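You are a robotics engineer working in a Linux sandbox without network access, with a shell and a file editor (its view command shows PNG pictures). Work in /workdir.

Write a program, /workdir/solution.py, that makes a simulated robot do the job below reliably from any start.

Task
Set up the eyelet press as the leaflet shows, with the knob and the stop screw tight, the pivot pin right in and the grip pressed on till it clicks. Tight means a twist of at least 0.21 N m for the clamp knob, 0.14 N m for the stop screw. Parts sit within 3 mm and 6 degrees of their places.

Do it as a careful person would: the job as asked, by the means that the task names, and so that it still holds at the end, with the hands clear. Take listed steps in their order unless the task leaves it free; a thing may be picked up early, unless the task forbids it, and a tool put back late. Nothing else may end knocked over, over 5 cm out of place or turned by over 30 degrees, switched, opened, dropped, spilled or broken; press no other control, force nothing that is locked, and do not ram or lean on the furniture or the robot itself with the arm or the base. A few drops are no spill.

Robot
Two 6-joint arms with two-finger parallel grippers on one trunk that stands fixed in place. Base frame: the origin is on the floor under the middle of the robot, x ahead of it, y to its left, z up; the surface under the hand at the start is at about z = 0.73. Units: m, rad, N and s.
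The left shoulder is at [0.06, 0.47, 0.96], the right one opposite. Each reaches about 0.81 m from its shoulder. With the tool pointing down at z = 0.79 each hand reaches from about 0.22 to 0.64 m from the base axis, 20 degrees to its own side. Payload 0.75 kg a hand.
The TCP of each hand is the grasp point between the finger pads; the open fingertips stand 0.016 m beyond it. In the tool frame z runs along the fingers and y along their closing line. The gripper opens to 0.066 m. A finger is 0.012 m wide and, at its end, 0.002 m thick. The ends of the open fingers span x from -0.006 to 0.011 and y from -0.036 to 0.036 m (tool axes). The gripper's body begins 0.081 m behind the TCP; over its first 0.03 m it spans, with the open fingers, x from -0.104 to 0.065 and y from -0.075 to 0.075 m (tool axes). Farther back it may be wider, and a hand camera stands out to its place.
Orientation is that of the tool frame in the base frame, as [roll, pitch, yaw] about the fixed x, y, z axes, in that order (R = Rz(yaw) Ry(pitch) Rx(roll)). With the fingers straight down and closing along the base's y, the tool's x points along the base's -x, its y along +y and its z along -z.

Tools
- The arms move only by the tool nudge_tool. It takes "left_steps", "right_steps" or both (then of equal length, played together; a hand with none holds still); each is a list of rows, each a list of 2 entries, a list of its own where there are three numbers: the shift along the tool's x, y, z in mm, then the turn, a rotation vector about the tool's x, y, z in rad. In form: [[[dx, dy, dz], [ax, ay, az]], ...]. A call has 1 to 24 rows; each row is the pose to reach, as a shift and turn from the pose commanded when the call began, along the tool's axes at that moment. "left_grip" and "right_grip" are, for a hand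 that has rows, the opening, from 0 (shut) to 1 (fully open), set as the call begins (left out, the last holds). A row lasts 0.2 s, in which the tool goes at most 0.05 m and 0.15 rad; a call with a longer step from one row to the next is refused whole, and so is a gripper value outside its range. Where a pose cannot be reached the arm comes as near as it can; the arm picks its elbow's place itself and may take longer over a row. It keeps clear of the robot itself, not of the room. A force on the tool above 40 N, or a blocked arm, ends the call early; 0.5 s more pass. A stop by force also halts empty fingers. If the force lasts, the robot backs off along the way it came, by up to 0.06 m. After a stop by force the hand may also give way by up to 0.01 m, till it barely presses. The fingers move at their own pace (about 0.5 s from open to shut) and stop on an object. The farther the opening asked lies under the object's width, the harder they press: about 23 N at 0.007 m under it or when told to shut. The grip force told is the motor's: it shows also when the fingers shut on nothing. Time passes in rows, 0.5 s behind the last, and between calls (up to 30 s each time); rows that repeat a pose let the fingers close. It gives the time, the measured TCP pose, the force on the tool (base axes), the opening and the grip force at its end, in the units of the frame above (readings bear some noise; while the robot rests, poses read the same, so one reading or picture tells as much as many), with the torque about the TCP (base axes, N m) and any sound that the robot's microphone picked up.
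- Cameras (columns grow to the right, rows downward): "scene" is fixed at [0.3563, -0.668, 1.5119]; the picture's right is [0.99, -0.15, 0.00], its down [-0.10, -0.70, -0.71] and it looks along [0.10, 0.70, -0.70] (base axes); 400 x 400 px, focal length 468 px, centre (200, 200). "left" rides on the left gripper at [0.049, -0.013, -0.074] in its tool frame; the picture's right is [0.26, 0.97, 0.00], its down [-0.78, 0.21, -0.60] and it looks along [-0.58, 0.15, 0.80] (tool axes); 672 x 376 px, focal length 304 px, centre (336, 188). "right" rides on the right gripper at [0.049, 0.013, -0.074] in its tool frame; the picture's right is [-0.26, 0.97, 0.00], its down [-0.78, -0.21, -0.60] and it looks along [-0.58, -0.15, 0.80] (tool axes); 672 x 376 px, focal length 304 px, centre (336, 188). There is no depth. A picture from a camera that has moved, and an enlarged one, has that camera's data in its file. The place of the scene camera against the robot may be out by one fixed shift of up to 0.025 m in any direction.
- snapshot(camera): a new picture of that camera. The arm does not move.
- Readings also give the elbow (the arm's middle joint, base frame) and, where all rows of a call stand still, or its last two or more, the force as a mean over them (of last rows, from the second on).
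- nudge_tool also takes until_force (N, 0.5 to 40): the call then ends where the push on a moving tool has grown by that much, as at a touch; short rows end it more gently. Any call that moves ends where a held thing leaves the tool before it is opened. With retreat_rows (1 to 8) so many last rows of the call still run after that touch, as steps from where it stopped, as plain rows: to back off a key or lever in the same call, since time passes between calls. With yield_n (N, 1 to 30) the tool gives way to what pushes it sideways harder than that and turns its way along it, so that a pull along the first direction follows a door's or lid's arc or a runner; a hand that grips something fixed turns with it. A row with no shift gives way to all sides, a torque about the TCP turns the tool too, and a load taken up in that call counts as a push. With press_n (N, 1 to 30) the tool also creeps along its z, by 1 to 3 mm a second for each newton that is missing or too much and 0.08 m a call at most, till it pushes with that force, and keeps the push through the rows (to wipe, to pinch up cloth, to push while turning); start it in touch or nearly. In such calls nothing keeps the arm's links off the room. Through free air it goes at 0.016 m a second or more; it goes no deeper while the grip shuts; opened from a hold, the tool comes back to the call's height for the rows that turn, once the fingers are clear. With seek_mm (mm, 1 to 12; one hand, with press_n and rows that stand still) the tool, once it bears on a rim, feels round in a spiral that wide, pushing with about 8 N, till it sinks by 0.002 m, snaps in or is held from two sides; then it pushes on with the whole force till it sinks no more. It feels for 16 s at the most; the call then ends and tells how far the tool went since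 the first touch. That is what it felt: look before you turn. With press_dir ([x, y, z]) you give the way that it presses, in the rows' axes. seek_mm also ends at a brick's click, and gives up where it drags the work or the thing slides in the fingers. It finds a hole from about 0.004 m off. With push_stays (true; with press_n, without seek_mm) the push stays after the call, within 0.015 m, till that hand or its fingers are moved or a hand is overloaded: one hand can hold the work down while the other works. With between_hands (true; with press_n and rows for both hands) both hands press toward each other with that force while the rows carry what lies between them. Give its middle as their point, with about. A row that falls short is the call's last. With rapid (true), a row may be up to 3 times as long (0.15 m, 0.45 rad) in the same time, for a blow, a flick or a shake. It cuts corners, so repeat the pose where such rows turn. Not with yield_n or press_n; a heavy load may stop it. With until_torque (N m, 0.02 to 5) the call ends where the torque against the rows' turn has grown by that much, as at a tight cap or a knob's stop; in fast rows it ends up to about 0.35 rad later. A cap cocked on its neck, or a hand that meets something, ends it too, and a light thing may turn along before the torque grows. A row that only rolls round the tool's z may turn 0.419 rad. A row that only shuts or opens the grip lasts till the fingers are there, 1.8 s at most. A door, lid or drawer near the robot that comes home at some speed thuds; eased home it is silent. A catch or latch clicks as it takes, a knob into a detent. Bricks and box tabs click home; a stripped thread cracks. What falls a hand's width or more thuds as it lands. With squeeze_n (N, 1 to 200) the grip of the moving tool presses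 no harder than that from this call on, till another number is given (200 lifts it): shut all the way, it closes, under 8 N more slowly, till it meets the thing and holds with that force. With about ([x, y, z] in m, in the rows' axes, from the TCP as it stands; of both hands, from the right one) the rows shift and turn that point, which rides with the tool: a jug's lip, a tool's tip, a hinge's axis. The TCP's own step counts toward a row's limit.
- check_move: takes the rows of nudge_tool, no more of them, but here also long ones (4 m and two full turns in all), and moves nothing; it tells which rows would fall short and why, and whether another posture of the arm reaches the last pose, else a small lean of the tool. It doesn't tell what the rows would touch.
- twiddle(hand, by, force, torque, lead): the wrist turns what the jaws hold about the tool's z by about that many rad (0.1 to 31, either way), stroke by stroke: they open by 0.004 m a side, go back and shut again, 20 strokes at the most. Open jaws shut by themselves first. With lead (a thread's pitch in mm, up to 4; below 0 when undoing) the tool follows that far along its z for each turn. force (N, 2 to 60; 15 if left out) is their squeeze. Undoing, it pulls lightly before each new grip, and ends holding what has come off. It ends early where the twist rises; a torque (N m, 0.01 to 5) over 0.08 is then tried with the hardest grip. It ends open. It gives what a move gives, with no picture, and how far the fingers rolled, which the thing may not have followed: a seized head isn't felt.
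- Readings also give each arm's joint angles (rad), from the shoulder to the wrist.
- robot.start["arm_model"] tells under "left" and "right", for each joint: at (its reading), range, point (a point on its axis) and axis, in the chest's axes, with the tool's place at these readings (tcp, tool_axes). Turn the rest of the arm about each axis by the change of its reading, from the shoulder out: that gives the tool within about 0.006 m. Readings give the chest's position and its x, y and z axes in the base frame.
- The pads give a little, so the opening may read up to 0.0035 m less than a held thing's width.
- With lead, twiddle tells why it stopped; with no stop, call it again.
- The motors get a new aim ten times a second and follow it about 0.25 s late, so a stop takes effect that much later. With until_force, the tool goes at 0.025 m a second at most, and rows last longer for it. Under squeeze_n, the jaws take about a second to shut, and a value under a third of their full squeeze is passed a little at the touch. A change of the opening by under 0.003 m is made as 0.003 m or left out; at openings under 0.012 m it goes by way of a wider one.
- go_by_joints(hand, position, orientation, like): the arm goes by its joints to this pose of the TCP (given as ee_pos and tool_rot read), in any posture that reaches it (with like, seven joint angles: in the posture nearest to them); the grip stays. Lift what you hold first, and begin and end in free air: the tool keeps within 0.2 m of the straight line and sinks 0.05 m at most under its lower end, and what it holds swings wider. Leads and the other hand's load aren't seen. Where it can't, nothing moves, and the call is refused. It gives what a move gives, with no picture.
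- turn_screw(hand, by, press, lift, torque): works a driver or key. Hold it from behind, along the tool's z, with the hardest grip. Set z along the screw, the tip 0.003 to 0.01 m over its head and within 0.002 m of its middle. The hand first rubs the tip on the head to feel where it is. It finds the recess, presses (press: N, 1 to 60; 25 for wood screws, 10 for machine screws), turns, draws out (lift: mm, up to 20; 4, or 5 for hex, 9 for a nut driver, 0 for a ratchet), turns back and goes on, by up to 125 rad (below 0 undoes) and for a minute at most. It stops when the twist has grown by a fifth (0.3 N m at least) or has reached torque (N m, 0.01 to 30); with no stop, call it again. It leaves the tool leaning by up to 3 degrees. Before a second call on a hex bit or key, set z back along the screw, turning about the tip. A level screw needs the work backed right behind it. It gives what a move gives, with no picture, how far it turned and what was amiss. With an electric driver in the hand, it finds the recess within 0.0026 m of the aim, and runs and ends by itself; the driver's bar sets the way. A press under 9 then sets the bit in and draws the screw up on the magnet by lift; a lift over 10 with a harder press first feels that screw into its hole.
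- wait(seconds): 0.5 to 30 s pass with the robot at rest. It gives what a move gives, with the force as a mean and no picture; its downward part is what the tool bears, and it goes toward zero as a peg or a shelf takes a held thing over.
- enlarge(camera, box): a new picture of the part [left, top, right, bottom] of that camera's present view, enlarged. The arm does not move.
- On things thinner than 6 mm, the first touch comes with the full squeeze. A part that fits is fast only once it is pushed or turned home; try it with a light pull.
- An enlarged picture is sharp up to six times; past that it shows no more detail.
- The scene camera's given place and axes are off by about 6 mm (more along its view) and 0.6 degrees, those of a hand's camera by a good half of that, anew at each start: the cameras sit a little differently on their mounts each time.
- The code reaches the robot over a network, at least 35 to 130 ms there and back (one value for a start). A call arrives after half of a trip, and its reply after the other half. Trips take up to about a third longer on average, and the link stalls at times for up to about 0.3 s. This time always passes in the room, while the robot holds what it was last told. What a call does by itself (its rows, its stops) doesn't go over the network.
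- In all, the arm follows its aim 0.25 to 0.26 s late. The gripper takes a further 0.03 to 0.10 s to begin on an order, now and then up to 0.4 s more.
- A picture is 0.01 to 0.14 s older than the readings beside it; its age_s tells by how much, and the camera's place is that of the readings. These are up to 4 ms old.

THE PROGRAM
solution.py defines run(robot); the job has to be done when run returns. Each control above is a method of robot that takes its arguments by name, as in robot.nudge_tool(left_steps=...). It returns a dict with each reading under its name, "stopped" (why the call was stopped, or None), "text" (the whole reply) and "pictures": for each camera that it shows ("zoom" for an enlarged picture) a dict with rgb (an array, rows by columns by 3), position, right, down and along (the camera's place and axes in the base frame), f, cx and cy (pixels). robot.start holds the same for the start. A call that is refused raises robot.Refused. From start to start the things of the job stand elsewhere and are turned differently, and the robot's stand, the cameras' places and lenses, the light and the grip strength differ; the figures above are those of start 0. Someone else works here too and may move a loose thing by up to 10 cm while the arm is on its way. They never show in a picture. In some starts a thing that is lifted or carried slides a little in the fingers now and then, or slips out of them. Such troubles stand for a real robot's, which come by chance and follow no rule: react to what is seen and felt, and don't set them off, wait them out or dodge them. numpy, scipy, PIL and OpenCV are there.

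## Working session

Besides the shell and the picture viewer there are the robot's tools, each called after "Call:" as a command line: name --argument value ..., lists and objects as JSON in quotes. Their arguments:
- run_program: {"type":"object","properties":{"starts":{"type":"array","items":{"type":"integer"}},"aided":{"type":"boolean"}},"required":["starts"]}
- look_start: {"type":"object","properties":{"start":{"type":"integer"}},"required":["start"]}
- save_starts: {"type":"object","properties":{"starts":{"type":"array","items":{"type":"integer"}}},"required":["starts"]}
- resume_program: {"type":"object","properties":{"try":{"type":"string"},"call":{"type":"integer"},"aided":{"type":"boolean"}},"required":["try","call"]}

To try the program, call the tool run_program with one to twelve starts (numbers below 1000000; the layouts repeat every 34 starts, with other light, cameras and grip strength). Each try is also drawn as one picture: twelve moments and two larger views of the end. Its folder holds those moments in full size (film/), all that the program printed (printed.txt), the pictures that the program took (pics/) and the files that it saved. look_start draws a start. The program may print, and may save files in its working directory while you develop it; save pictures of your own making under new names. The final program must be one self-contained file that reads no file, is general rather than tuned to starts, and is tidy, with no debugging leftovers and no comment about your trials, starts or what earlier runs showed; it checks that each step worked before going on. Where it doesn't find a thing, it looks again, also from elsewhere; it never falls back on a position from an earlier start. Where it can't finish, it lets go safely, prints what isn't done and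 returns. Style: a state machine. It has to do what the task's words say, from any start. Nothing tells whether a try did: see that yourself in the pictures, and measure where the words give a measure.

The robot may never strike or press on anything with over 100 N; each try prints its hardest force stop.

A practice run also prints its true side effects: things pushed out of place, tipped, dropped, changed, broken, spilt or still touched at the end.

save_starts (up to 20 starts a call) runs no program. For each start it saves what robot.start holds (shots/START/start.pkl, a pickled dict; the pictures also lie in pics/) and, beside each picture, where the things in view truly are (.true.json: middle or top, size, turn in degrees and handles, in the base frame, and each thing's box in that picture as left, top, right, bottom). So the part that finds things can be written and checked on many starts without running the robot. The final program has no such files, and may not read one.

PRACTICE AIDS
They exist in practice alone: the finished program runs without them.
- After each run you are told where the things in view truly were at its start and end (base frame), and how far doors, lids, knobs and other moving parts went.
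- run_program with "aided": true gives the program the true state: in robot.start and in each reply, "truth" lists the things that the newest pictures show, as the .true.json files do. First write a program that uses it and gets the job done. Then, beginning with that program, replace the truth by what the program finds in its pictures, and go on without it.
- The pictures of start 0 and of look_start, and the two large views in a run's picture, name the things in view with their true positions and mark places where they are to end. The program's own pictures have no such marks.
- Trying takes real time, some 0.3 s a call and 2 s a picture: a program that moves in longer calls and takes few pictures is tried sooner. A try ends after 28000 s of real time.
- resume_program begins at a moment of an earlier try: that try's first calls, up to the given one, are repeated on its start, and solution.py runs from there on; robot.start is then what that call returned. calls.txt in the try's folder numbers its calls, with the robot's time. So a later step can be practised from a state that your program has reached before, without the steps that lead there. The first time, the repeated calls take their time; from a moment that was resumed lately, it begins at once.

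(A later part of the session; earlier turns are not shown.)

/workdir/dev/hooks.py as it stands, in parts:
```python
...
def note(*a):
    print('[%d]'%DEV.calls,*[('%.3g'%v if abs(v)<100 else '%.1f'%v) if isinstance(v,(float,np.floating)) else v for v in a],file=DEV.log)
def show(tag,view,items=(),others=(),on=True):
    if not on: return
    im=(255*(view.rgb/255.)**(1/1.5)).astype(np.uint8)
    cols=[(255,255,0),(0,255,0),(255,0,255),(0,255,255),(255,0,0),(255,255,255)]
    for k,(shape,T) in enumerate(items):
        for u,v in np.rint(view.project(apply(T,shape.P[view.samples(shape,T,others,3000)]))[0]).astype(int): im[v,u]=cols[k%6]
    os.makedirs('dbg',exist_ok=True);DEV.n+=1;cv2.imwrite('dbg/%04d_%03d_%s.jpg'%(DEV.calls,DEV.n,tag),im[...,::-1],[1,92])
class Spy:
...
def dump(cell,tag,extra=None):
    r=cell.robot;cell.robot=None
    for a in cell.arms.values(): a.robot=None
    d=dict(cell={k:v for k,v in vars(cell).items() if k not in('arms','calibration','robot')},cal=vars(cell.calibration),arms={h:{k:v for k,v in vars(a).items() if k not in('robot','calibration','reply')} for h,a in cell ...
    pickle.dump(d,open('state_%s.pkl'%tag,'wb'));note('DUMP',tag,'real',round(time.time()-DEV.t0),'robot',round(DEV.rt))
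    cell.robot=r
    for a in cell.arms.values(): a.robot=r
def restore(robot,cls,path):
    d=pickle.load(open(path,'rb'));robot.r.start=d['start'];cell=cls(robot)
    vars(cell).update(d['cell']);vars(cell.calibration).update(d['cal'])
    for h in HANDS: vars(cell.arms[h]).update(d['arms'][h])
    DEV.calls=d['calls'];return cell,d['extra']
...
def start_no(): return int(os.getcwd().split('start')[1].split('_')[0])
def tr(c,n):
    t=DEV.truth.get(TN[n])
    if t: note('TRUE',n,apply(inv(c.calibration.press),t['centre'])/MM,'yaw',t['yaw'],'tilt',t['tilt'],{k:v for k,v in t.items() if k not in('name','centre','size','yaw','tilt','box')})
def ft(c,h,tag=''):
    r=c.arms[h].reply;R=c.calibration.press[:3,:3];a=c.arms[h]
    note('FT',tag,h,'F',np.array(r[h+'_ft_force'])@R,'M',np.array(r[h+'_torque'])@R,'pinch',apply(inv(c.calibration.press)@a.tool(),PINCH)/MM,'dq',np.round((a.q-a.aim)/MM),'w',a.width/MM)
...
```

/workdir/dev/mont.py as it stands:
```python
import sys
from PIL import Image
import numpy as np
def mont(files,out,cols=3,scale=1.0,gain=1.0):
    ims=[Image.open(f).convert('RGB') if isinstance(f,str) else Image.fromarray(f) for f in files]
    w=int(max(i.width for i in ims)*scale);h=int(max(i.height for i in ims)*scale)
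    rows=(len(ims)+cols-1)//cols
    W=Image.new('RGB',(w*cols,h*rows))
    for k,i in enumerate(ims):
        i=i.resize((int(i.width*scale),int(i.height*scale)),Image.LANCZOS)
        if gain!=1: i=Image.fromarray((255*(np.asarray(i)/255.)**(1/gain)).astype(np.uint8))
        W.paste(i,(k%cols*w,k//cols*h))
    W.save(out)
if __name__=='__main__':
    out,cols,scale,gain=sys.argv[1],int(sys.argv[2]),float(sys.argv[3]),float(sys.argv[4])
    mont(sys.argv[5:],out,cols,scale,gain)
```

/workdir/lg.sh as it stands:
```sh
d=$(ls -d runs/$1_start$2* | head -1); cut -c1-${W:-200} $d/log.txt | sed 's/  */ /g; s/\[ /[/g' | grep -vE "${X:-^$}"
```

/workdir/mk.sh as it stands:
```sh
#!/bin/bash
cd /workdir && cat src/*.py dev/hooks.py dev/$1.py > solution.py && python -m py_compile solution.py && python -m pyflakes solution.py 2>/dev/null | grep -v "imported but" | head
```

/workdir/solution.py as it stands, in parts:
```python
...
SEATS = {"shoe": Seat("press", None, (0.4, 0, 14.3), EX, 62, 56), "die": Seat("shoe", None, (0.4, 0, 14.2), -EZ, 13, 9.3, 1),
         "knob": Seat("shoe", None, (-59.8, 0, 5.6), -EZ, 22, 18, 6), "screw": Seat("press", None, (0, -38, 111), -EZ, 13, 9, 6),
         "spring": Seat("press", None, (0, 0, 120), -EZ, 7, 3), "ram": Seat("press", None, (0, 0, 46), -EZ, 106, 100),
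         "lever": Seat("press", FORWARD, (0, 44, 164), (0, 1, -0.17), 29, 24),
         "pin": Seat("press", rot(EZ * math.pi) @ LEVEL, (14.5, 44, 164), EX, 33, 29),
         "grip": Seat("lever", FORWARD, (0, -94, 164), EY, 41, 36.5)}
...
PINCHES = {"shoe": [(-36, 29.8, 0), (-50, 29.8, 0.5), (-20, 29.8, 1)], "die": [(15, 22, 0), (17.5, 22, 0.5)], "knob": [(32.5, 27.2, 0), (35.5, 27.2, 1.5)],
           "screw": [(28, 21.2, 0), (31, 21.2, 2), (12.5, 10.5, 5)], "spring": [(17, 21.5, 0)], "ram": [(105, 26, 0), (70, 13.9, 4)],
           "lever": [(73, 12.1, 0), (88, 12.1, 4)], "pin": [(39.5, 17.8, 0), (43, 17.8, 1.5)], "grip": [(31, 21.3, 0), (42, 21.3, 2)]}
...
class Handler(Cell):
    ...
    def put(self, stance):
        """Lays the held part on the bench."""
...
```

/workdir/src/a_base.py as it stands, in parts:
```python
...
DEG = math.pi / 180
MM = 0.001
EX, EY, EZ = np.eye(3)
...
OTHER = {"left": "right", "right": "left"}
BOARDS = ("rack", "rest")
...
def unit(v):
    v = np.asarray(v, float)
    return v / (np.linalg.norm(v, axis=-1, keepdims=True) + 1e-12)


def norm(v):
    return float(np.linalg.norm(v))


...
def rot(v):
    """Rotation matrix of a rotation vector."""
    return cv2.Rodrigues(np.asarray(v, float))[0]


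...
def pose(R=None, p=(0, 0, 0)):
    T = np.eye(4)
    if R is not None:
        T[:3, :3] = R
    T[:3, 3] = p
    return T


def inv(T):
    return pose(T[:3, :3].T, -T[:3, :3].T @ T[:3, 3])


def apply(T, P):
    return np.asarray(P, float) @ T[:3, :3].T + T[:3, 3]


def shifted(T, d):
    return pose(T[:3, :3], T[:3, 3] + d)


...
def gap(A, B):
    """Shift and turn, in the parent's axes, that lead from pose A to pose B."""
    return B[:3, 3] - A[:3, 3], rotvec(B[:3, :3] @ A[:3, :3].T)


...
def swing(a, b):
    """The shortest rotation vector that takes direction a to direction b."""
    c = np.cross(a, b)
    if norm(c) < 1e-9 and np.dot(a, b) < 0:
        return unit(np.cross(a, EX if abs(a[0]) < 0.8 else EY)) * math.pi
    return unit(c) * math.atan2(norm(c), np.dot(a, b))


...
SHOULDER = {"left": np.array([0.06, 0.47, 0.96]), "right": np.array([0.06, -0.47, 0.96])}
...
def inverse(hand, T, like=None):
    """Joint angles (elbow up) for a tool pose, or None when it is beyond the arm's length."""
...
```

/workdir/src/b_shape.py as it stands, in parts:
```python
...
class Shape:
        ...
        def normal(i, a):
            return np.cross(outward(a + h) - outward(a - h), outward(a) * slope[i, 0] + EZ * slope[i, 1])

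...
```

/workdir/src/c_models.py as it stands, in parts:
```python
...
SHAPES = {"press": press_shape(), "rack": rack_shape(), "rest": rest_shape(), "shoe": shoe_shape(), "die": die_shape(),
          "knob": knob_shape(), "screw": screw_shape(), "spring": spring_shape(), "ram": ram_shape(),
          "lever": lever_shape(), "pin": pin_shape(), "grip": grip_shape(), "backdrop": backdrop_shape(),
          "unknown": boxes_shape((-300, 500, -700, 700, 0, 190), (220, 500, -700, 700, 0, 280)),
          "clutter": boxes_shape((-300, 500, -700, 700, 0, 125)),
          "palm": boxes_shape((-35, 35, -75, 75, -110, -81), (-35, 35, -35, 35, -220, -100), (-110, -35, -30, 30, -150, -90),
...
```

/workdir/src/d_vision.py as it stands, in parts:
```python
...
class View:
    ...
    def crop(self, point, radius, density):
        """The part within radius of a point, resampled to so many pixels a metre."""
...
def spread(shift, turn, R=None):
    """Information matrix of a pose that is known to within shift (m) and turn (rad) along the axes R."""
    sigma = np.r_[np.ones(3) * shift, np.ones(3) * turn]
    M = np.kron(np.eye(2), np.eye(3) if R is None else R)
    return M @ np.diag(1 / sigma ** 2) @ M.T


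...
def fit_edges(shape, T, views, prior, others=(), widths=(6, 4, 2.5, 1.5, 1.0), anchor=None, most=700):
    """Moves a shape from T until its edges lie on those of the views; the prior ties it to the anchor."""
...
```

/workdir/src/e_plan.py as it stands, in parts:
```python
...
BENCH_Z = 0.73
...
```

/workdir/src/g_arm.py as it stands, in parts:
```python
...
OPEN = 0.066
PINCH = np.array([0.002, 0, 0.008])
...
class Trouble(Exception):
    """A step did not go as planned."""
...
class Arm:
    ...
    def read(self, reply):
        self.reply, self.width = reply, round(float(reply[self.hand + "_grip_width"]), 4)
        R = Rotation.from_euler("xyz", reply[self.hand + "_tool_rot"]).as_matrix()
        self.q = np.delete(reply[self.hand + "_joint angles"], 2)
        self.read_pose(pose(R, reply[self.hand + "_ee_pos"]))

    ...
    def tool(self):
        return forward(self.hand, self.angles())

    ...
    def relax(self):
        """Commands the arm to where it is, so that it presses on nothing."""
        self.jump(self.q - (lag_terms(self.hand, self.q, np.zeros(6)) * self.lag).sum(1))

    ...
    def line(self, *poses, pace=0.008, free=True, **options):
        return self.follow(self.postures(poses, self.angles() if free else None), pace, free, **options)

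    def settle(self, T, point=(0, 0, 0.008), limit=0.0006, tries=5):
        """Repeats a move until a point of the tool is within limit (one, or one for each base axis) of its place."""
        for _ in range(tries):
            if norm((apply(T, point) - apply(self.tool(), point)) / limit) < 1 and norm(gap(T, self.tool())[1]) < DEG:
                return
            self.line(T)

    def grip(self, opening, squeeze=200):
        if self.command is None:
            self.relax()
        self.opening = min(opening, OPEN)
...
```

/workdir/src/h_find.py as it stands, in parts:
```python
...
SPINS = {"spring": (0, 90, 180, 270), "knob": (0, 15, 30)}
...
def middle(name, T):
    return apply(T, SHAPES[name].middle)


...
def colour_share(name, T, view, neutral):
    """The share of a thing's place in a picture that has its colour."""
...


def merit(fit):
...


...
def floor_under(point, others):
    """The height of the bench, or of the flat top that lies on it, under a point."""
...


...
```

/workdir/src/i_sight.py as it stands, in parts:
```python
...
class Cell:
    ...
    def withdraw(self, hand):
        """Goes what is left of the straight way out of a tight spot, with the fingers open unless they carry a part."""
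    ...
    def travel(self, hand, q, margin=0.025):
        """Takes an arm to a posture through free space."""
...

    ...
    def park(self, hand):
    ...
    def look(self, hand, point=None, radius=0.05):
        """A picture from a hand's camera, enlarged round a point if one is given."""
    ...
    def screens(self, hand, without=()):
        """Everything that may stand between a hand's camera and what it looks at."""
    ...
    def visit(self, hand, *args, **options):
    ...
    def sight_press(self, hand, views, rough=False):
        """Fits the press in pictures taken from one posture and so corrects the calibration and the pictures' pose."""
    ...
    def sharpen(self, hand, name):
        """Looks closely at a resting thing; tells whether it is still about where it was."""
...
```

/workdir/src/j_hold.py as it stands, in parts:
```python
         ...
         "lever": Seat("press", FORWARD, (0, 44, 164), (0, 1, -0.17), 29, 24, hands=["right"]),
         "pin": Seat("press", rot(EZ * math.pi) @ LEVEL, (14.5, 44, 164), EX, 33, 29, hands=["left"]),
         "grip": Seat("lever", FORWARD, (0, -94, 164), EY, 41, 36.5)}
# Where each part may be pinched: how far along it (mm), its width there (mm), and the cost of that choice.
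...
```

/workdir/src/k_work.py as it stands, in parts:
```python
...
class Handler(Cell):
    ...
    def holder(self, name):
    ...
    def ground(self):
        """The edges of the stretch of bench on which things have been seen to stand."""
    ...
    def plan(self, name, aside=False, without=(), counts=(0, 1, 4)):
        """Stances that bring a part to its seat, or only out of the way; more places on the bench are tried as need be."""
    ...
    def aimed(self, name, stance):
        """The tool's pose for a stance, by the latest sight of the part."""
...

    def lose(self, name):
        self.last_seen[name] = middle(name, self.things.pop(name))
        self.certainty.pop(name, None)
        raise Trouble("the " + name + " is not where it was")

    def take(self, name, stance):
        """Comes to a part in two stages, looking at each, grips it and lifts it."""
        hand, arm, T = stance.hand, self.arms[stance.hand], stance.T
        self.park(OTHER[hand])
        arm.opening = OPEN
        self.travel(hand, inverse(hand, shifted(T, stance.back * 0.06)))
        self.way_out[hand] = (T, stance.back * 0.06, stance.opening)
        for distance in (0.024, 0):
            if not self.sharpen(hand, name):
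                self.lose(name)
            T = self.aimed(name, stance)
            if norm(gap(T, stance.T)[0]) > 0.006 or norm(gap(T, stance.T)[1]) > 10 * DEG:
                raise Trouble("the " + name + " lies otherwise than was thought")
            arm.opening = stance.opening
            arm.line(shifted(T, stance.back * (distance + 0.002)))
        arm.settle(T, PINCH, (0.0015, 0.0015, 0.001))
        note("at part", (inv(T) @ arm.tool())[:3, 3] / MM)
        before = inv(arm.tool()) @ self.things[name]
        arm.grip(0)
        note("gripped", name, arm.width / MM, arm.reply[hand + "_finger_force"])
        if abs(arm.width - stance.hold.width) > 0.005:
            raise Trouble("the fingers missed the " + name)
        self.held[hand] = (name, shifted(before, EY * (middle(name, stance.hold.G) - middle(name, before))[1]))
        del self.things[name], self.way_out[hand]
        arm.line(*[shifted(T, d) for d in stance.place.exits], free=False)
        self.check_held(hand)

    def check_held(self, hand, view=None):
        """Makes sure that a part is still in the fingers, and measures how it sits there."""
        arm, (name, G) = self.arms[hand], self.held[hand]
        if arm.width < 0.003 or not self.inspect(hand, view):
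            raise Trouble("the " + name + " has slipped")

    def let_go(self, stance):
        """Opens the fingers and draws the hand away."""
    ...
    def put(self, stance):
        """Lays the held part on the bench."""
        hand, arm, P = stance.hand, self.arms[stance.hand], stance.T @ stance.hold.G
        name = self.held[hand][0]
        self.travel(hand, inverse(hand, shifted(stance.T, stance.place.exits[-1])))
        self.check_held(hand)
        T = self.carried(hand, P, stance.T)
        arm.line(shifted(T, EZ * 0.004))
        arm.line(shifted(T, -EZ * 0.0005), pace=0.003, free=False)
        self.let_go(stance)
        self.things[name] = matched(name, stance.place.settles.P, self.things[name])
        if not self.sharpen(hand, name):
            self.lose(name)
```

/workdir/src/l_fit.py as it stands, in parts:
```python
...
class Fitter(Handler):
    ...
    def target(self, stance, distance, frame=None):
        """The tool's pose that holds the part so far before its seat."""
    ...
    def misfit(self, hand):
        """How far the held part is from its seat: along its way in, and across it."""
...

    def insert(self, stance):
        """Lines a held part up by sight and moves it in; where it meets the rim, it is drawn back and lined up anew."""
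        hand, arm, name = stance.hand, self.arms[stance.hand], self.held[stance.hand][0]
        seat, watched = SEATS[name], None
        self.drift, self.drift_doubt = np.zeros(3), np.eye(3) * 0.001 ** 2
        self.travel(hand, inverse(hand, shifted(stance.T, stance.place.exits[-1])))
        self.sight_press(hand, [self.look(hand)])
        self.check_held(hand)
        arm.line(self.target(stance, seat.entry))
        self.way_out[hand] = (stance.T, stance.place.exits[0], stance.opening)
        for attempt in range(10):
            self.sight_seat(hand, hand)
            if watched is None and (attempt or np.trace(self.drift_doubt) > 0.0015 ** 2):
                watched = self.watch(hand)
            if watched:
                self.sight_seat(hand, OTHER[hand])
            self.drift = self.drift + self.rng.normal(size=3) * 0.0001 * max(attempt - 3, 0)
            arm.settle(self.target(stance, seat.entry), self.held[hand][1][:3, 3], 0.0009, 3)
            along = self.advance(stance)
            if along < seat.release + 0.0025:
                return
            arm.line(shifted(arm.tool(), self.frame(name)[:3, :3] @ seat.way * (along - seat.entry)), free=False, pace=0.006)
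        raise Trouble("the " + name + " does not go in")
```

```bash
cd /workdir && cat > dev/ed.py <<'EOF'
def sub(f,a,b,n=1):
    f='/workdir/src/'+f if '/' not in f else f
    import glob;f=glob.glob(f+'*')[0]
    s=open(f).read(); assert s.count(a)>=1,(f,a); assert n==0 or s.count(a)==n,(f,a,s.count(a)); open(f,'w').write(s.replace(a,b))
def between(f,a,b,new):
    import glob;f=glob.glob('/workdir/src/'+f+'*')[0]
    s=open(f).read();i=s.index(a);j=s.index(b,i) if b else len(s);open(f,'w').write(s[:i]+new+s[j:])
EOF
PYTHONPATH=dev python - <<'EOF'
from ed import *
between('k_','    def lose(self, name):','    def check_held','''    def forget(self, name):
        self.last_seen[name] = middle(name, self.things.pop(name))
        self.certainty.pop(name, None)

    def refresh(self, hand, name):
        """Looks closely at a resting part. If it is gone it is forgotten, and so is a board that has gone with it."""
        if self.sharpen(hand, name):
            return
        for board in [board for board in BOARDS if board in self.things]:
            under = [(SHAPES[board], self.things[board])]
            load = [part for part in SEATS if part in self.things and floor_under(middle(part, self.things[part]), under) > BENCH_Z]
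            if name in load and not self.sharpen(hand, board):
                for thing in set(load + [board]) - {name}:
                    self.forget(thing)
        self.forget(name)
        raise Trouble("the " + name + " is not where it was")

    def seize(self, name, stance):
        """Comes to a part in two stages, looking at each, and grips it; gives the tool's pose."""
        hand, arm, T = stance.hand, self.arms[stance.hand], stance.T
        self.park(OTHER[hand])
        arm.opening = OPEN
        self.travel(hand, inverse(hand, shifted(T, stance.back * 0.06)))
        self.way_out[hand] = (T, stance.back * 0.06, stance.opening)
        for distance in (0.024, 0):
            self.refresh(hand, name)
            T = self.aimed(name, stance)
            if norm(gap(T, stance.T)[0]) > 0.006 or norm(gap(T, stance.T)[1]) > 10 * DEG:
                raise Trouble("the " + name + " lies otherwise than was thought")
            arm.opening = stance.opening
            arm.line(shifted(T, stance.back * (distance + 0.002)))
        arm.settle(T, PINCH, (0.0015, 0.0015, 0.001))
        note("at part", (inv(T) @ arm.tool())[:3, 3] / MM)
        before = inv(arm.tool()) @ self.things[name]
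        arm.grip(0)
        note("gripped", name, arm.width / MM, arm.reply[hand + "_finger_force"])
        if abs(arm.width - stance.hold.width) > 0.005:
            raise Trouble("the fingers missed the " + name)
        self.held[hand] = (name, shifted(before, EY * (middle(name, stance.hold.G) - middle(name, before))[1]))
        del self.things[name], self.way_out[hand]
        return T

    def take(self, name, stance):
        T = self.seize(name, stance)
        self.way_out[stance.hand] = (T, stance.place.exits[0], stance.opening)
        self.withdraw(stance.hand)
        self.check_held(stance.hand)

''')
sub('k_','''        if not self.sharpen(hand, name):
            self.lose(name)
''','''        self.refresh(hand, name)
''')
sub('k_','''        arm.line(shifted(T, EZ * 0.004))
''','''        self.way_out[hand] = (T, LIFT, stance.opening)
        arm.line(shifted(T, EZ * 0.004))
''')
sub('l_','''    def insert(self, stance):
        """Lines a held part up by sight and moves it in; where it meets the rim, it is drawn back and lined up anew."""
        hand, arm, name = stance.hand, self.arms[stance.hand], self.held[stance.hand][0]
        seat, watched = SEATS[name], None
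        self.drift, self.drift_doubt = np.zeros(3), np.eye(3) * 0.001 ** 2
        self.travel(hand, inverse(hand, shifted(stance.T, stance.place.exits[-1])))
''','''    def insert(self, stance):
        """Lines a held part up by sight and moves it in; where it meets the rim, it is drawn back and lined up anew."""
        hand, arm, name = stance.hand, self.arms[stance.hand], self.held[stance.hand][0]
        seat, watched = SEATS[name], None
        self.drift, self.drift_doubt = np.zeros(3), np.eye(3) * 0.001 ** 2
        self.park(OTHER[hand])
        self.travel(hand, inverse(hand, shifted(stance.T, stance.place.exits[-1])))
''')
EOF
cat >> src/l_fit.py <<'EOF'

    def push(self, stance, force, way=None):
        """Presses the held part along its way in, or another way of the press's frame."""
        name = self.held[stance.hand][0]
        way = self.frame(name)[:3, :3] @ (SEATS[name].way if way is None else way)
        self.drift = self.drift - 0.7 * self.misfit(stance.hand)[1]
        self.arms[stance.hand].line(self.target(stance, 0), free=False, pace=0.004, push=way * force)

    def fit_seated(self, hand, name, views):
        """Fits a part on the line of its way in."""
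        shape, seat, frame, others = SHAPES[name], SEATS[name], self.frame(name), self.screens(hand, [name])
        turn = (0.005, 0.005, 0.015) if name == "shoe" else (0.03, 0.03, 0.6 if name in SPINS else 0.03)
        prior = spread(0.0008 + 0.004 * np.abs(seat.way), turn, frame[:3, :3])
        rough = views[-1].crop(middle(name, frame @ seat.T), shape.radius + 0.02, 2200)
        starts = [seat.before(frame, d * MM) @ pose(rot(EZ * a * DEG)) for d in (0, 3, 6, 9) for a in SPINS.get(name, (0,))]
        fits = [(fit_edges(shape, T, [rough], prior, others, (4, 3, 2), most=300), T) for T in starts]
        fit, start = max(fits, key=lambda pair: pair[0].support)
        fit = fit_edges(shape, fit.T, views, prior, others, (3, 2, 1.3), start)
        note("seated", name, merit(fit), fit.count, gap(frame @ seat.T, fit.T)[0] @ frame[:3, :3] / MM, swing(start[:3, 2], fit.T[:3, 2]) / DEG, colour_share(name, fit.T, views[-1], self.neutral[hand]))
        show("seated_" + name, views[-1], [(shape, fit.T)], others)
        if merit(fit) > 0.42:
            self.things[name] = fit.T
        return merit(fit) > 0.42

    def measure(self, name, hand):
        """Sees a part and the press in the same pictures; tells how far it is from home, or None if it is not in its seat."""
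        seat = SEATS[name]
        place, way = self.frame(name) @ seat.T, self.frame(name)[:3, :3] @ seat.way * (1, 1, 0)
        spot = apply(place, (EX if name == "shoe" else EZ) * PINCHES[name][0][0] * MM) + EZ * 0.01 * (name == "shoe")
        for eye in (hand, OTHER[hand], hand):
            side = unit((SHOULDER[eye] - spot) * (1, 1, 0)) + 0.7 * EZ + self.rng.normal(size=3) * 0.1
            if eye == self.steadying:
                continue
            self.park(OTHER[eye])
            if self.visit(eye, spot, 0.18 + SHAPES[name].radius / 2, side - 0.8 * way * (side @ way), without=SEATS, room=0.025):
                views = [self.look(eye), self.look(eye, middle(name, place), SHAPES[name].radius + 0.025)]
                if self.sight_press(eye, views) and all(self.fit_seated(eye, n, views) for n in (seat.host, name) if n in SEATS):
                    return (seat.T[:3, 3] - apply(inv(self.frame(name)), self.things[name][:3, 3])) @ seat.way
        return None
EOF
cat > src/n_job.py <<'EOF'


# ------------------------------------------------------------------- the job

class Job(Fitter):
    """The state machine: each state does one step and gives the state that follows."""

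    def __init__(self, robot):
        super().__init__(robot)
        self.part, self.stance, self.stances = None, None, {}

    def fetching(self):
        """Makes the next move of the plan that brings a part before its seat."""
        name = self.part
        chain = self.plan(name)
        if name == "lever" and len(chain) == 2 and not self.pin_ready():
            name, chain = "pin", self.plan("pin")
        note("PLAN", name, " | ".join("%s c%.1f+%.1f t%.0f" % (s.hand[0], s.cost, s.hold.cost, math.acos(min(1, -s.T[2, 2])) / DEG) for s in chain))
        if not chain:
            raise Trouble("there is no way to handle the " + name)
        if not self.holder(name):
            self.take(name, chain[0])
        elif not chain[0].place.seated:
            self.put(chain[0])
        else:
            self.stances[name] = chain[0]
            return self.inserting
        return self.fetching

    def pin_ready(self):
        return self.holder("pin") and len(self.plan("pin")) == 1

    def inserting(self):
        self.insert(self.stances[self.part])
EOF
cat > dev/t9.py <<'EOF'
def fetch(c,n):
    c.part=n
    for _ in range(12):
        try:
            if c.fetching()==c.inserting: c.inserting();return c.stances[n]
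        except Trouble as e: note('TROUBLE',e)
def pic(c,h,n,tag='pic'):
    v=c.look(h,middle(n,c.calibration.press@SEATS[n].T),SHAPES[n].radius+.02);show(tag,v);tr(c,n)
def run(robot):
    robot=Spy(robot);c,_=restore(robot,Job,'/workdir/runs/014_start%d/state_sur.pkl'%start_no());c.things.pop('clutter');c.ground()
    try:
        for n in('spring','ram'):
            s=fetch(c,n);c.let_go(s);note('MEAS',n,c.measure(n,s.hand));tr(c,n);c.fitted.append(n)
        L=fetch(c,'lever');c.steadying='right';c.arms['right'].relax();pic(c,'right','lever')
        s=fetch(c,'pin');pic(c,'left','pin')
        for F in(3,6,10,15):
            c.push(s,F);ft(c,'left',str(F));note(c.misfit('left')[0]/MM);pic(c,'left','pin')
        c.let_go(s);note('MEAS pin',c.measure('pin','left'));tr(c,'pin');c.park('left')
        c.steadying=None;c.let_go(L);note('MEAS lever',c.measure('lever','right'));tr(c,'lever');c.fitted+=['lever','pin']
        dump(c,'pin')
        s=fetch(c,'grip');h=s.hand
        for F in(4,8,12,16,20,25):
            c.push(s,F);ft(c,h,str(F));note(c.misfit(h)[0]/MM);pic(c,h,'grip');tr(c,'lever')
        c.let_go(s);note('MEAS grip',c.measure('grip',h));tr(c,'grip');c.park(h)
    except Exception: note(traceback.format_exc())
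    dump(c,'end')
EOF
PYTHONPATH=dev python - <<'EOF'
from ed import *
sub('j_','EX, 33, 29, hands=["left"])','EX, 33, 29, 8, hands=["left"])')
sub('j_','EY, 41, 36.5)','EY, 41, 36.5, 20)')
sub('/workdir/dev/hooks.py',"if k not in('arms','calibration','robot')}","if k not in('arms','calibration','robot','stances','stance')}")
EOF
./mk.sh t9
```

```text
(no output)
```

Call:
resume_program --try "014_start17" --call 89 --aided true

```text
start 17: the program ran to its end; ended at 496 s after 170 calls; force stops 0; side effects: none; picture: runs/026_start17/film.png
truly, at the start (base frame, m): die shoe middle [0.242, 0.116, 0.735], turned 52.0 degrees; eyelet die middle [0.419, 0.479, 0.742], turned -79.0 degrees; return spring middle [0.24, 0.051, 0.743], turned -115.0 degrees; press ram middle [0.329, 0.451, 0.797], turned -72.0 degrees; press lever middle [0.452, -0.078, 0.762], turned 134.0 degrees; pivot pin middle [0.39, -0.009, 0.755], turned -101.0 degrees; clamp knob middle [0.426, 0.317, 0.744], turned 51.0 degrees; stop screw middle [0.291, 0.256, 0.741], turned 36.0 degrees; lever grip middle [0.374, -0.113, 0.759], turned -101.0 degrees; lever rest middle [0.411, -0.075, 0.742], turned -101.0 degrees; tooling rack middle [0.279, 0.405, 0.752], turned -72.0 degrees; eyelet press leaflet middle [0.663, 0.163, 0.863], turned -87.0 degrees
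truly, at the end (base frame, m): die shoe middle [0.242, 0.116, 0.735], turned 52.0 degrees; eyelet die middle [0.419, 0.479, 0.742], turned -79.0 degrees; return spring middle [0.381, 0.114, 0.863], turned -32.0 degrees; press ram middle [0.38, 0.115, 0.831], turned -151.0 degrees; press lever middle [0.388, 0.076, 0.894], turned 99.0 degrees; pivot pin middle [0.362, 0.156, 0.894], turned -79.0 degrees; clamp knob middle [0.426, 0.317, 0.744], turned 51.0 degrees; stop screw middle [0.291, 0.256, 0.741], turned 36.0 degrees; lever grip middle [0.405, -0.011, 0.893], turned 14.0 degrees; brake ring middle [0.273, 0.649, 0.751], turned -78.0 degrees; small parts board middle [0.24, 0.668, 0.741], turned -78.0 degrees; spring drum middle [0.262, 0.701, 0.746], turned -78.0 degrees; tooling rack middle [0.278, 0.405, 0.752], turned -72.0 degrees; board cover middle [0.453, -0.463, 0.743], turned 12.0 degrees
```

```bash
cd /workdir && X="record| press |  near" W=190 bash lg.sh 026 | grep -v " near " | sed "s/{'foot_top_z': //"
```

```text
[89] PLAN spring l c0.3+0.9 t10 | l c0.3+0.9 t10
[96] at part [-0.91 0.65 0.04]
[97] gripped spring 20.4 32.9
[99] inspect spring 0.77 376 [0.03 0. -0.48] [0.15 0.12 -0.03] 20.4
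[99] PLAN spring l c0.4+0.0 t10
[102] inspect spring 0.755 360 [0.19 0.04 0.18] [-0.36 -0.09 0.06] 20.4
[104] inspect spring 0.751 358 [0. -0.02 0.03] [-0.1 0.26 0.02] 20.4
[104] drift [0.11 0.38 0.36] off [0.68 0.59 0. ]
[106] step -1.5 1.7 [0.43 -0.66 0. ]
[113] seated spring 0.676 778 [-0.12 -0.16 0.63] [0.19 -0.21 0. ] 0.548
[113] MEAS spring 0.000627
[113] TRUE spring [-1.44 -2.03 132.35] yaw -32 tilt 0 [0.85, 0.876]}
[113] PLAN ram l c0.0+0.0 t10 | l c0.8+0.0 t10
[119] at part [-0.2 0.39 0.27]
[120] gripped ram 24.8 33.2
[122] inspect ram 0.837 224 [1.01 -0.86 -0.29] [0.85 -0.25 0.15] 24.8
[122] PLAN ram l c0.9+0.0 t10
[126] inspect ram 0.838 227 [-0.02 -0.01 -0.22] [0.02 -0.13 0. ] 24.8
[128] inspect ram 0.837 223 [0.08 0.02 -0.1 ] [-0.06 0. -0.01] 24.8
[128] drift [0.1 0.25 0.04] off [-0.03 -0.39 0. ]
[129] step 95.5 96.9 [-0.08 -0.57 0. ]
[130] step 86.6 88.1 [-0.75 -0.53 0. ]
[131] step 77.8 77.6 [-0.69 0.35 0. ]
[132] step 68.9 67.6 [-0.53 0.33 0. ]
[133] step 60 59.2 [-0.11 0.59 0. ]
[134] step 51.2 50 [0.05 0.68 0. ]
[135] step 42.3 42.3 [0.13 0.34 0. ]
[136] step 33.5 32.4 [0.11 0.41 0. ]
[137] step 24.6 25.1 [0.17 0.24 0. ]
[138] step 15.7 14.6 [0.17 0.4 0. ]
[139] step 6.86 6.95 [0.38 -0.2 0. ]
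[140] step -2 -0.356 [0.15 -0.15 -0. ]
[146] seated ram 0.801 234 [-0.05 0.18 0.34] [-0.07 -0.17 0. ] 0.342
[146] MEAS ram 0.000344
[146] TRUE ram [-1.28 -1.07 100.32] yaw -151.0 tilt 0 [0.776, 0.886]}
[146] PLAN pin l c3.7+0.9 t20 | l c0.3+0.9 t25
[153] at part [0.76 0.54 0.51]
[154] gripped pin 16.4 33
[156] inspect pin 0.719 259 [0.24 -0.17 0.02] [0.16 0.5 0.43] 16.4
[156] PLAN lever r c0.3+0.2 t30 | r c0.5+0.2 t30
[165] at part [0.54 -0.37 -0.45]
[166] gripped lever 11.8 32.7
[168] inspect lever 0.87 250 [0.65 -0.29 -1.31] [-0.03 -0.83 -0.04] 11.8
[168] PLAN lever r c0.5+0.0 t29
[171] inspect lever 0.881 247 [0.06 0.12 0.03] [0.04 0.18 0.08] 11.8
[173] inspect lever 0.89 229 [-0.03 0.02 0.03] [-0.05 -0.18 -0.09] 11.8
[173] drift [-0.4 0.01 0.11] off [0.32 0.27 1.56]
[175] step 19.5 20.3 [-0.22 -0.47 -2.75]
[176] step 12.3 13.1 [0.46 -0.26 -1.5 ]
[177] step 5.17 5.93 [0.39 0. 0.01]
[178] step -2 -0.439 [0.05 0.12 0.7 ]
[180] TRUE lever [-0.86 -41.24 164.33] yaw -22 tilt 89 [0.886, 0.904]}
[180] PLAN pin l c0.5+0.0 t25
[184] inspect pin 0.756 259 [0. 0.05 0.07] [-0.07 -0.09 -0.18] 16.4
[186] inspect pin 0.734 259 [-0.01 0.02 0.01] [-0.01 -0.03 -0.02] 16.4
[186] drift [0.02 -0.05 0.26] off [-0. 0.13 -0.64]
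[187] step 24.5 27.9 [-0. -0.58 -0.85]
[189] inspect pin 0.744 259 [-0.01 0.03 -0.02] [-0.02 -0.09 -0.04] 16.4
[189] drift [0.01 0.06 0.17] off [-0. 0.69 0.48]
[191] drift [0.01 0.06 0.17] off [0. 0.68 0.46]
[192] step 24.5 25.5 [-0. 0.32 -0.51]
[193] step 18.3 19.8 [-0. 0.17 -0.19]
[194] step 12.2 12.9 [-0. 0.03 -0.17]
[195] step 6 6.52 [-0. -0.06 -0.37]
[196] TRUE pin [-15.64 42.75 163.28] yaw -78 tilt 90 [0.883, 0.905]}
[197] FT 3 left F [-12.33 12.81 0.1 ] M [-0.02 -0.09 -0.03] pinch [-27.21 45.01 166.71] dq [1. -3. 2. 3. -1. 2.] w 16.4
[197] 0.824
[198] TRUE pin [-10.54 42.7 163.28] yaw -78 tilt 90 [0.883, 0.905]}
[199] FT 6 left F [-14.4 8.33 -0.7 ] M [0.22 0.24 0.08] pinch [-27.16 44.93 166.69] dq [-1. -1. -1. 10. 2. -5.] w 16.4
[199] 0.78
[200] TRUE pin [-10.54 42.7 163.28] yaw -78 tilt 90 [0.883, 0.905]}
[201] FT 10 left F [-21.22 6.49 -1.6 ] M [0.21 0.3 0.06] pinch [-26.93 45. 166.7 ] dq [-1. -0. -1. 8. 2. -8.] w 16.4
[201] 0.552
[202] TRUE pin [-10.54 42.7 163.28] yaw -78 tilt 90 [0.883, 0.905]}
[203] FT 15 left F [-26.8 7.67 -2.6 ] M [0.24 0.28 0.01] pinch [-22.97 45.08 167.32] dq [-7. 2. -5. -1. -0. -4.] w 16.6
[203] -3.44
[204] TRUE pin [-10.54 42.7 163.28] yaw -78 tilt 90 [0.883, 0.905]}
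[210] seated pin 0.699 331 [-0.37 -0.38 -0.02] [0.27 -1.27 0.2 ] 0.424
[210] MEAS pin 0.000375
[210] TRUE pin [-10.52 42.69 163.32] yaw -79 tilt 91 [0.882, 0.906]}
[218] seated lever 0.858 665 [0. -1.14 0.81] [0.33 0.07 0.19] 0.924
[218] MEAS lever 0.00126
[218] TRUE lever [-0.55 -41.17 163.3 ] yaw 107.0 tilt 91 [0.884, 0.903]}
[218] DUMP pin real 222 robot 214
[218] PLAN grip r c0.8+0.0 t20 | r c0.1+0.0 t25
[225] at part [0.72 0.47 -0.07]
[226] gripped grip 20.8 33.5
[228] inspect grip 0.609 342 [1.59 0.2 -1.75] [0.11 1.99 0.29] 20.8
[228] PLAN grip r c0.1+0.0 t27
[231] inspect grip 0.619 345 [-0.33 -0.11 0.83] [-0.08 -0.51 -0.19] 20.8
[233] inspect grip 0.606 299 [0.36 0.16 -0.59] [-0. 0.41 -0.01] 20.8
[233] drift [0.45 -0.66 -0.97] off [-1.04 -0. 1.68]
[237] step 32 32.6 [-0.12 0.01 -1.13]
[238] step 25 27 [0.86 0.01 -0.49]
[239] step 18 19.2 [0.34 0. -0.28]
[240] FT 4 right F [-14.32 -20.5 1. ] M [0.11 -0.35 0.02] pinch [1.87 -125.48 161.57] dq [2. -4. 2. -8. 1. 2.] w 20.8
[240] 0.592
[241] TRUE grip [-0.82 -130.03 162.32] yaw 12 tilt 90 [0.879, 0.906]}
[241] TRUE lever [-0.56 -41.19 163.32] yaw 122.0 tilt 91 [0.884, 0.903]}
[242] FT 8 right F [1.55 -14.53 -4.7 ] M [-0.01 -0.28 -0.01] pinch [1.76 -125.35 161.57] dq [1. 0. -3. -6. 5. 3.] w 20.8
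[242] 0.456
[243] TRUE grip [-0.82 -130.03 162.32] yaw 12 tilt 90 [0.879, 0.907]}
[243] TRUE lever [-0.56 -41.19 163.32] yaw 108.0 tilt 91 [0.885, 0.903]}
[244] TEXT ['heard: snap']
[244] FT 12 right F [7.85 -16.16 -5.2 ] M [-0.2 -0.1 -0.06] pinch [0.74 -124.31 161.66] dq [3. 0. -2. -7. 3. 9.] w 20.8
[244] -0.583
[245] TRUE grip [-1.8 -129.82 162.32] yaw 14 tilt 91 [0.879, 0.907]}
[245] TRUE lever [-1.54 -40.98 163.32] yaw 106.0 tilt 91 [0.885, 0.903]}
[246] FT 16 right F [18.85 -11.93 -2.2 ] M [-0.48 0.13 0.07] pinch [0.83 -123.7 161.91] dq [2. 1. -0. -0. -4. 6.] w 20.8
[246] -1.18
[247] TRUE grip [-1.59 -128.85 162.32] yaw 14 tilt 91 [0.879, 0.907]}
[247] TRUE lever [-1.54 -40.98 163.32] yaw 102.0 tilt 91 [0.885, 0.903]}
[248] FT 20 right F [9.44 -23.64 -6.5 ] M [-0.25 -0.22 -0.05] pinch [-0.1 -122.13 162.24] dq [2. 2. -3. 12. -2. 6.] w 20.8
[248] -2.75
[249] TRUE grip [-1.8 -129.82 162.32] yaw 13 tilt 90 [0.879, 0.907]}
[249] TRUE lever [-1.54 -40.98 163.32] yaw 101.0 tilt 91 [0.885, 0.903]}
[250] FT 25 right F [11.37 -27.62 -6.4 ] M [-0.51 0.11 0.08] pinch [-1.04 -120.33 162.81] dq [1. 3. -3. 29. -5. 2.] w 20.8
[250] -4.52
[251] TRUE grip [-2.78 -129.62 163.32] yaw 12 tilt 90 [0.88, 0.907]}
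[251] TRUE lever [-2.52 -40.78 163.32] yaw 96 tilt 90 [0.885, 0.903]}
[257] seated lever 0.908 544 [-0.28 -6.84 0.88] [0.57 0.12 -0.17] 0.98
[257] seated grip 0.78 477 [0.15 5.47 -0.38] [-0.37 -0.07 -0.37] 0.897
[257] MEAS grip -0.00547
[257] TRUE grip [-2.77 -129.62 162.33] yaw 14 tilt 91 [0.878, 0.907]}
[259] DUMP end real 287 robot 277
```

View /workdir/runs/026_start17/film.png

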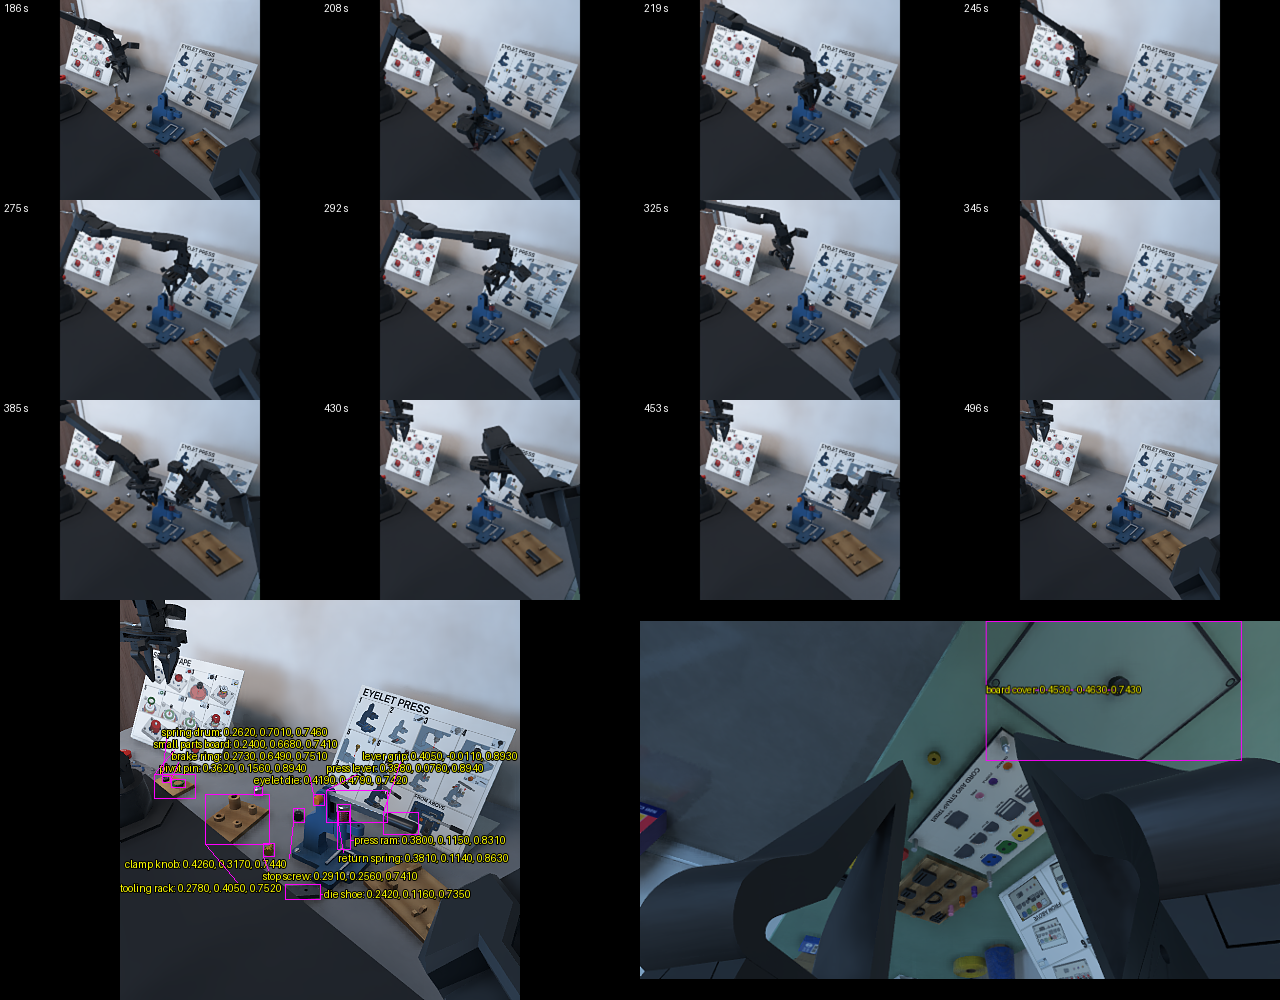

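```bash
cd /workdir
rm -f pics/m*.png; python dev/mont.py pics/m.png 2 0.8 1 runs/026_start17/dbg/*seated_{spring,ram,pin,grip}.jpg
```

```text
(no output)
```

View /workdir/pics/m.png

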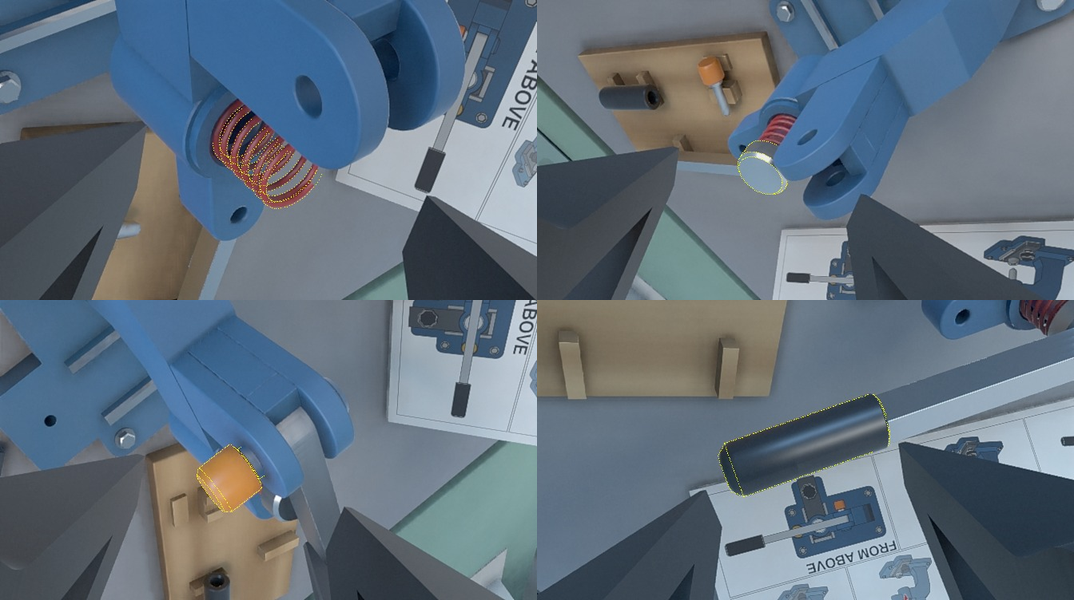

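```bash
cd /workdir && X="record| press | near " W=150 bash lg.sh 024 | sed "s/{'foot_top_z': //" | head -48; X="record| press | near |inspect" W=150 bash lg.sh 017 | grep -A25 "PLAN knob" | sed "s/{'foot_top_z': //" | tail -16
```

```text
[217] PLAN screw left False 1.36 tilt 10
[229] at part [0.82 -0.7 -0.15]
[230] gripped screw 20.4 32.7
[232] inspect screw 0.738 235 [0.01 0.02 -1.13] [0.13 -1.79 0.73] 20.4
[232] PLAN screw left True 1.18 tilt 82
[237] inspect screw 0.767 235 [0.07 -0.04 -0.15] [0.02 0.01 0.14] 20.4
[239] inspect screw 0.77 235 [-0.03 0.01 0.1 ] [-0. 0.06 -0.02] 20.4
[239] drift [0.04 -0.29 -0.16] off [-0.6 -1.07 0. ]
[242] step 4.5 8.07 [0.39 -0.33 0. ]
[243] TRUE screw [-1.23 -40.43 135.59] yaw -150.0 tilt 2 [0.849, 0.883]}
[247] TRUE screw [-1.23 -40.43 133.59] yaw -150.0 tilt 0 [0.847, 0.88]}
[247] SWEEP 19 -1
[260] 0 yaw 76 0 [0.847, 0.88] 576.0
[263] 1 yaw -62 0 [0.846, 0.879] 587.6
[286] 12 yaw -109.0 0 [0.842, 0.875] 715.6
[289] 13 yaw 116.0 0 [0.842, 0.875] 727.4
[292] 14 yaw -19 0 [0.841, 0.874] 740.0
[295] 15 yaw -140.0 0 [0.841, 0.874] 752.4
[298] 16 yaw -141.0 0 [0.841, 0.874] 767.2
[301] 17 yaw -141.0 0 [0.841, 0.874] 782.2
[304] 18 yaw -142.0 0 [0.841, 0.874] 796.6
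[307] 19 yaw -143.0 0 [0.841, 0.874] 812.1
[308] STOPPED nudge_tool stopped in row 5 (left hand): the torque grew by the amount asked; the commanded pose is now the measured one
[309] FT 20 left F [0.6 -1.04 0. ] M [0.24 0.26 -0.01] pinch [0.05 -37.81 139.09] dq [0. 0. 0. 0. 0. 0.] w 20.4
[311] 20 yaw -143.0 0 [0.841, 0.874] 817.9
[312] STOPPED nudge_tool stopped in row 21 (left hand): the torque grew by the amount asked; the commanded pose is now the measured one
[313] FT 21 left F [-2.7 5.67 -0.3 ] M [-0.19 -0.19 0.02] pinch [-0.66 -38.76 136.91] dq [0. 0. 0. 0. 0. 0.] w 20.4
[315] 21 yaw -144.0 0 [0.841, 0.874] 833.0
[318] 22 yaw -144.0 0 [0.841, 0.874] 848.2
[319] STOPPED nudge_tool stopped in row 6 (left hand): the torque grew by the amount asked; the commanded pose is now the measured one
[320] FT 23 left F [-0.17 1.16 0.5 ] M [0.01 0.26 0.01] pinch [1.05 -37.98 138.4 ] dq [0. 0. 0. 0. 0. 0.] w 20.4
[322] 23 yaw -144.0 0 [0.841, 0.874] 854.8
[323] DUMP screw real 258 robot 252
[323] PLAN spring left False 0.308 tilt 10
[330] at part [-0.28 -0.34 0.44]
[331] gripped spring 20.4 33.3
[333] inspect spring 0.759 377 [0.36 -0.19 -1.11] [-0.39 0.1 0.07] 20.4
[333] PLAN spring left True 0.462 tilt 10.1
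[336] inspect spring 0.753 331 [0.14 0.13 0.14] [-0.4 0.16 0.07] 20
[338] inspect spring 0.753 334 [0.09 0.03 -0.15] [0.11 0.07 -0.02] 20
[338] drift [0.09 0.01 0.09] off [-0.37 -0.1 0. ]
[339] step -1.5 -0.0785 [0.45 -0.56 -0. ]
[340] step -2 -0.0785 [0.32 -0.39 -0. ]
[341] TRUE spring [-0.53 -2.71 132.54] yaw -28 tilt 0 [0.85, 0.876]}
[345] TRUE spring [-0.53 -2.71 132.54] yaw -28 tilt 0 [0.85, 0.876]}
[345] DUMP spring real 287 robot 278
[345] PLAN ram left False 0.000307 tilt 10
[352] at part [0.32 -0.66 -0.21]
```

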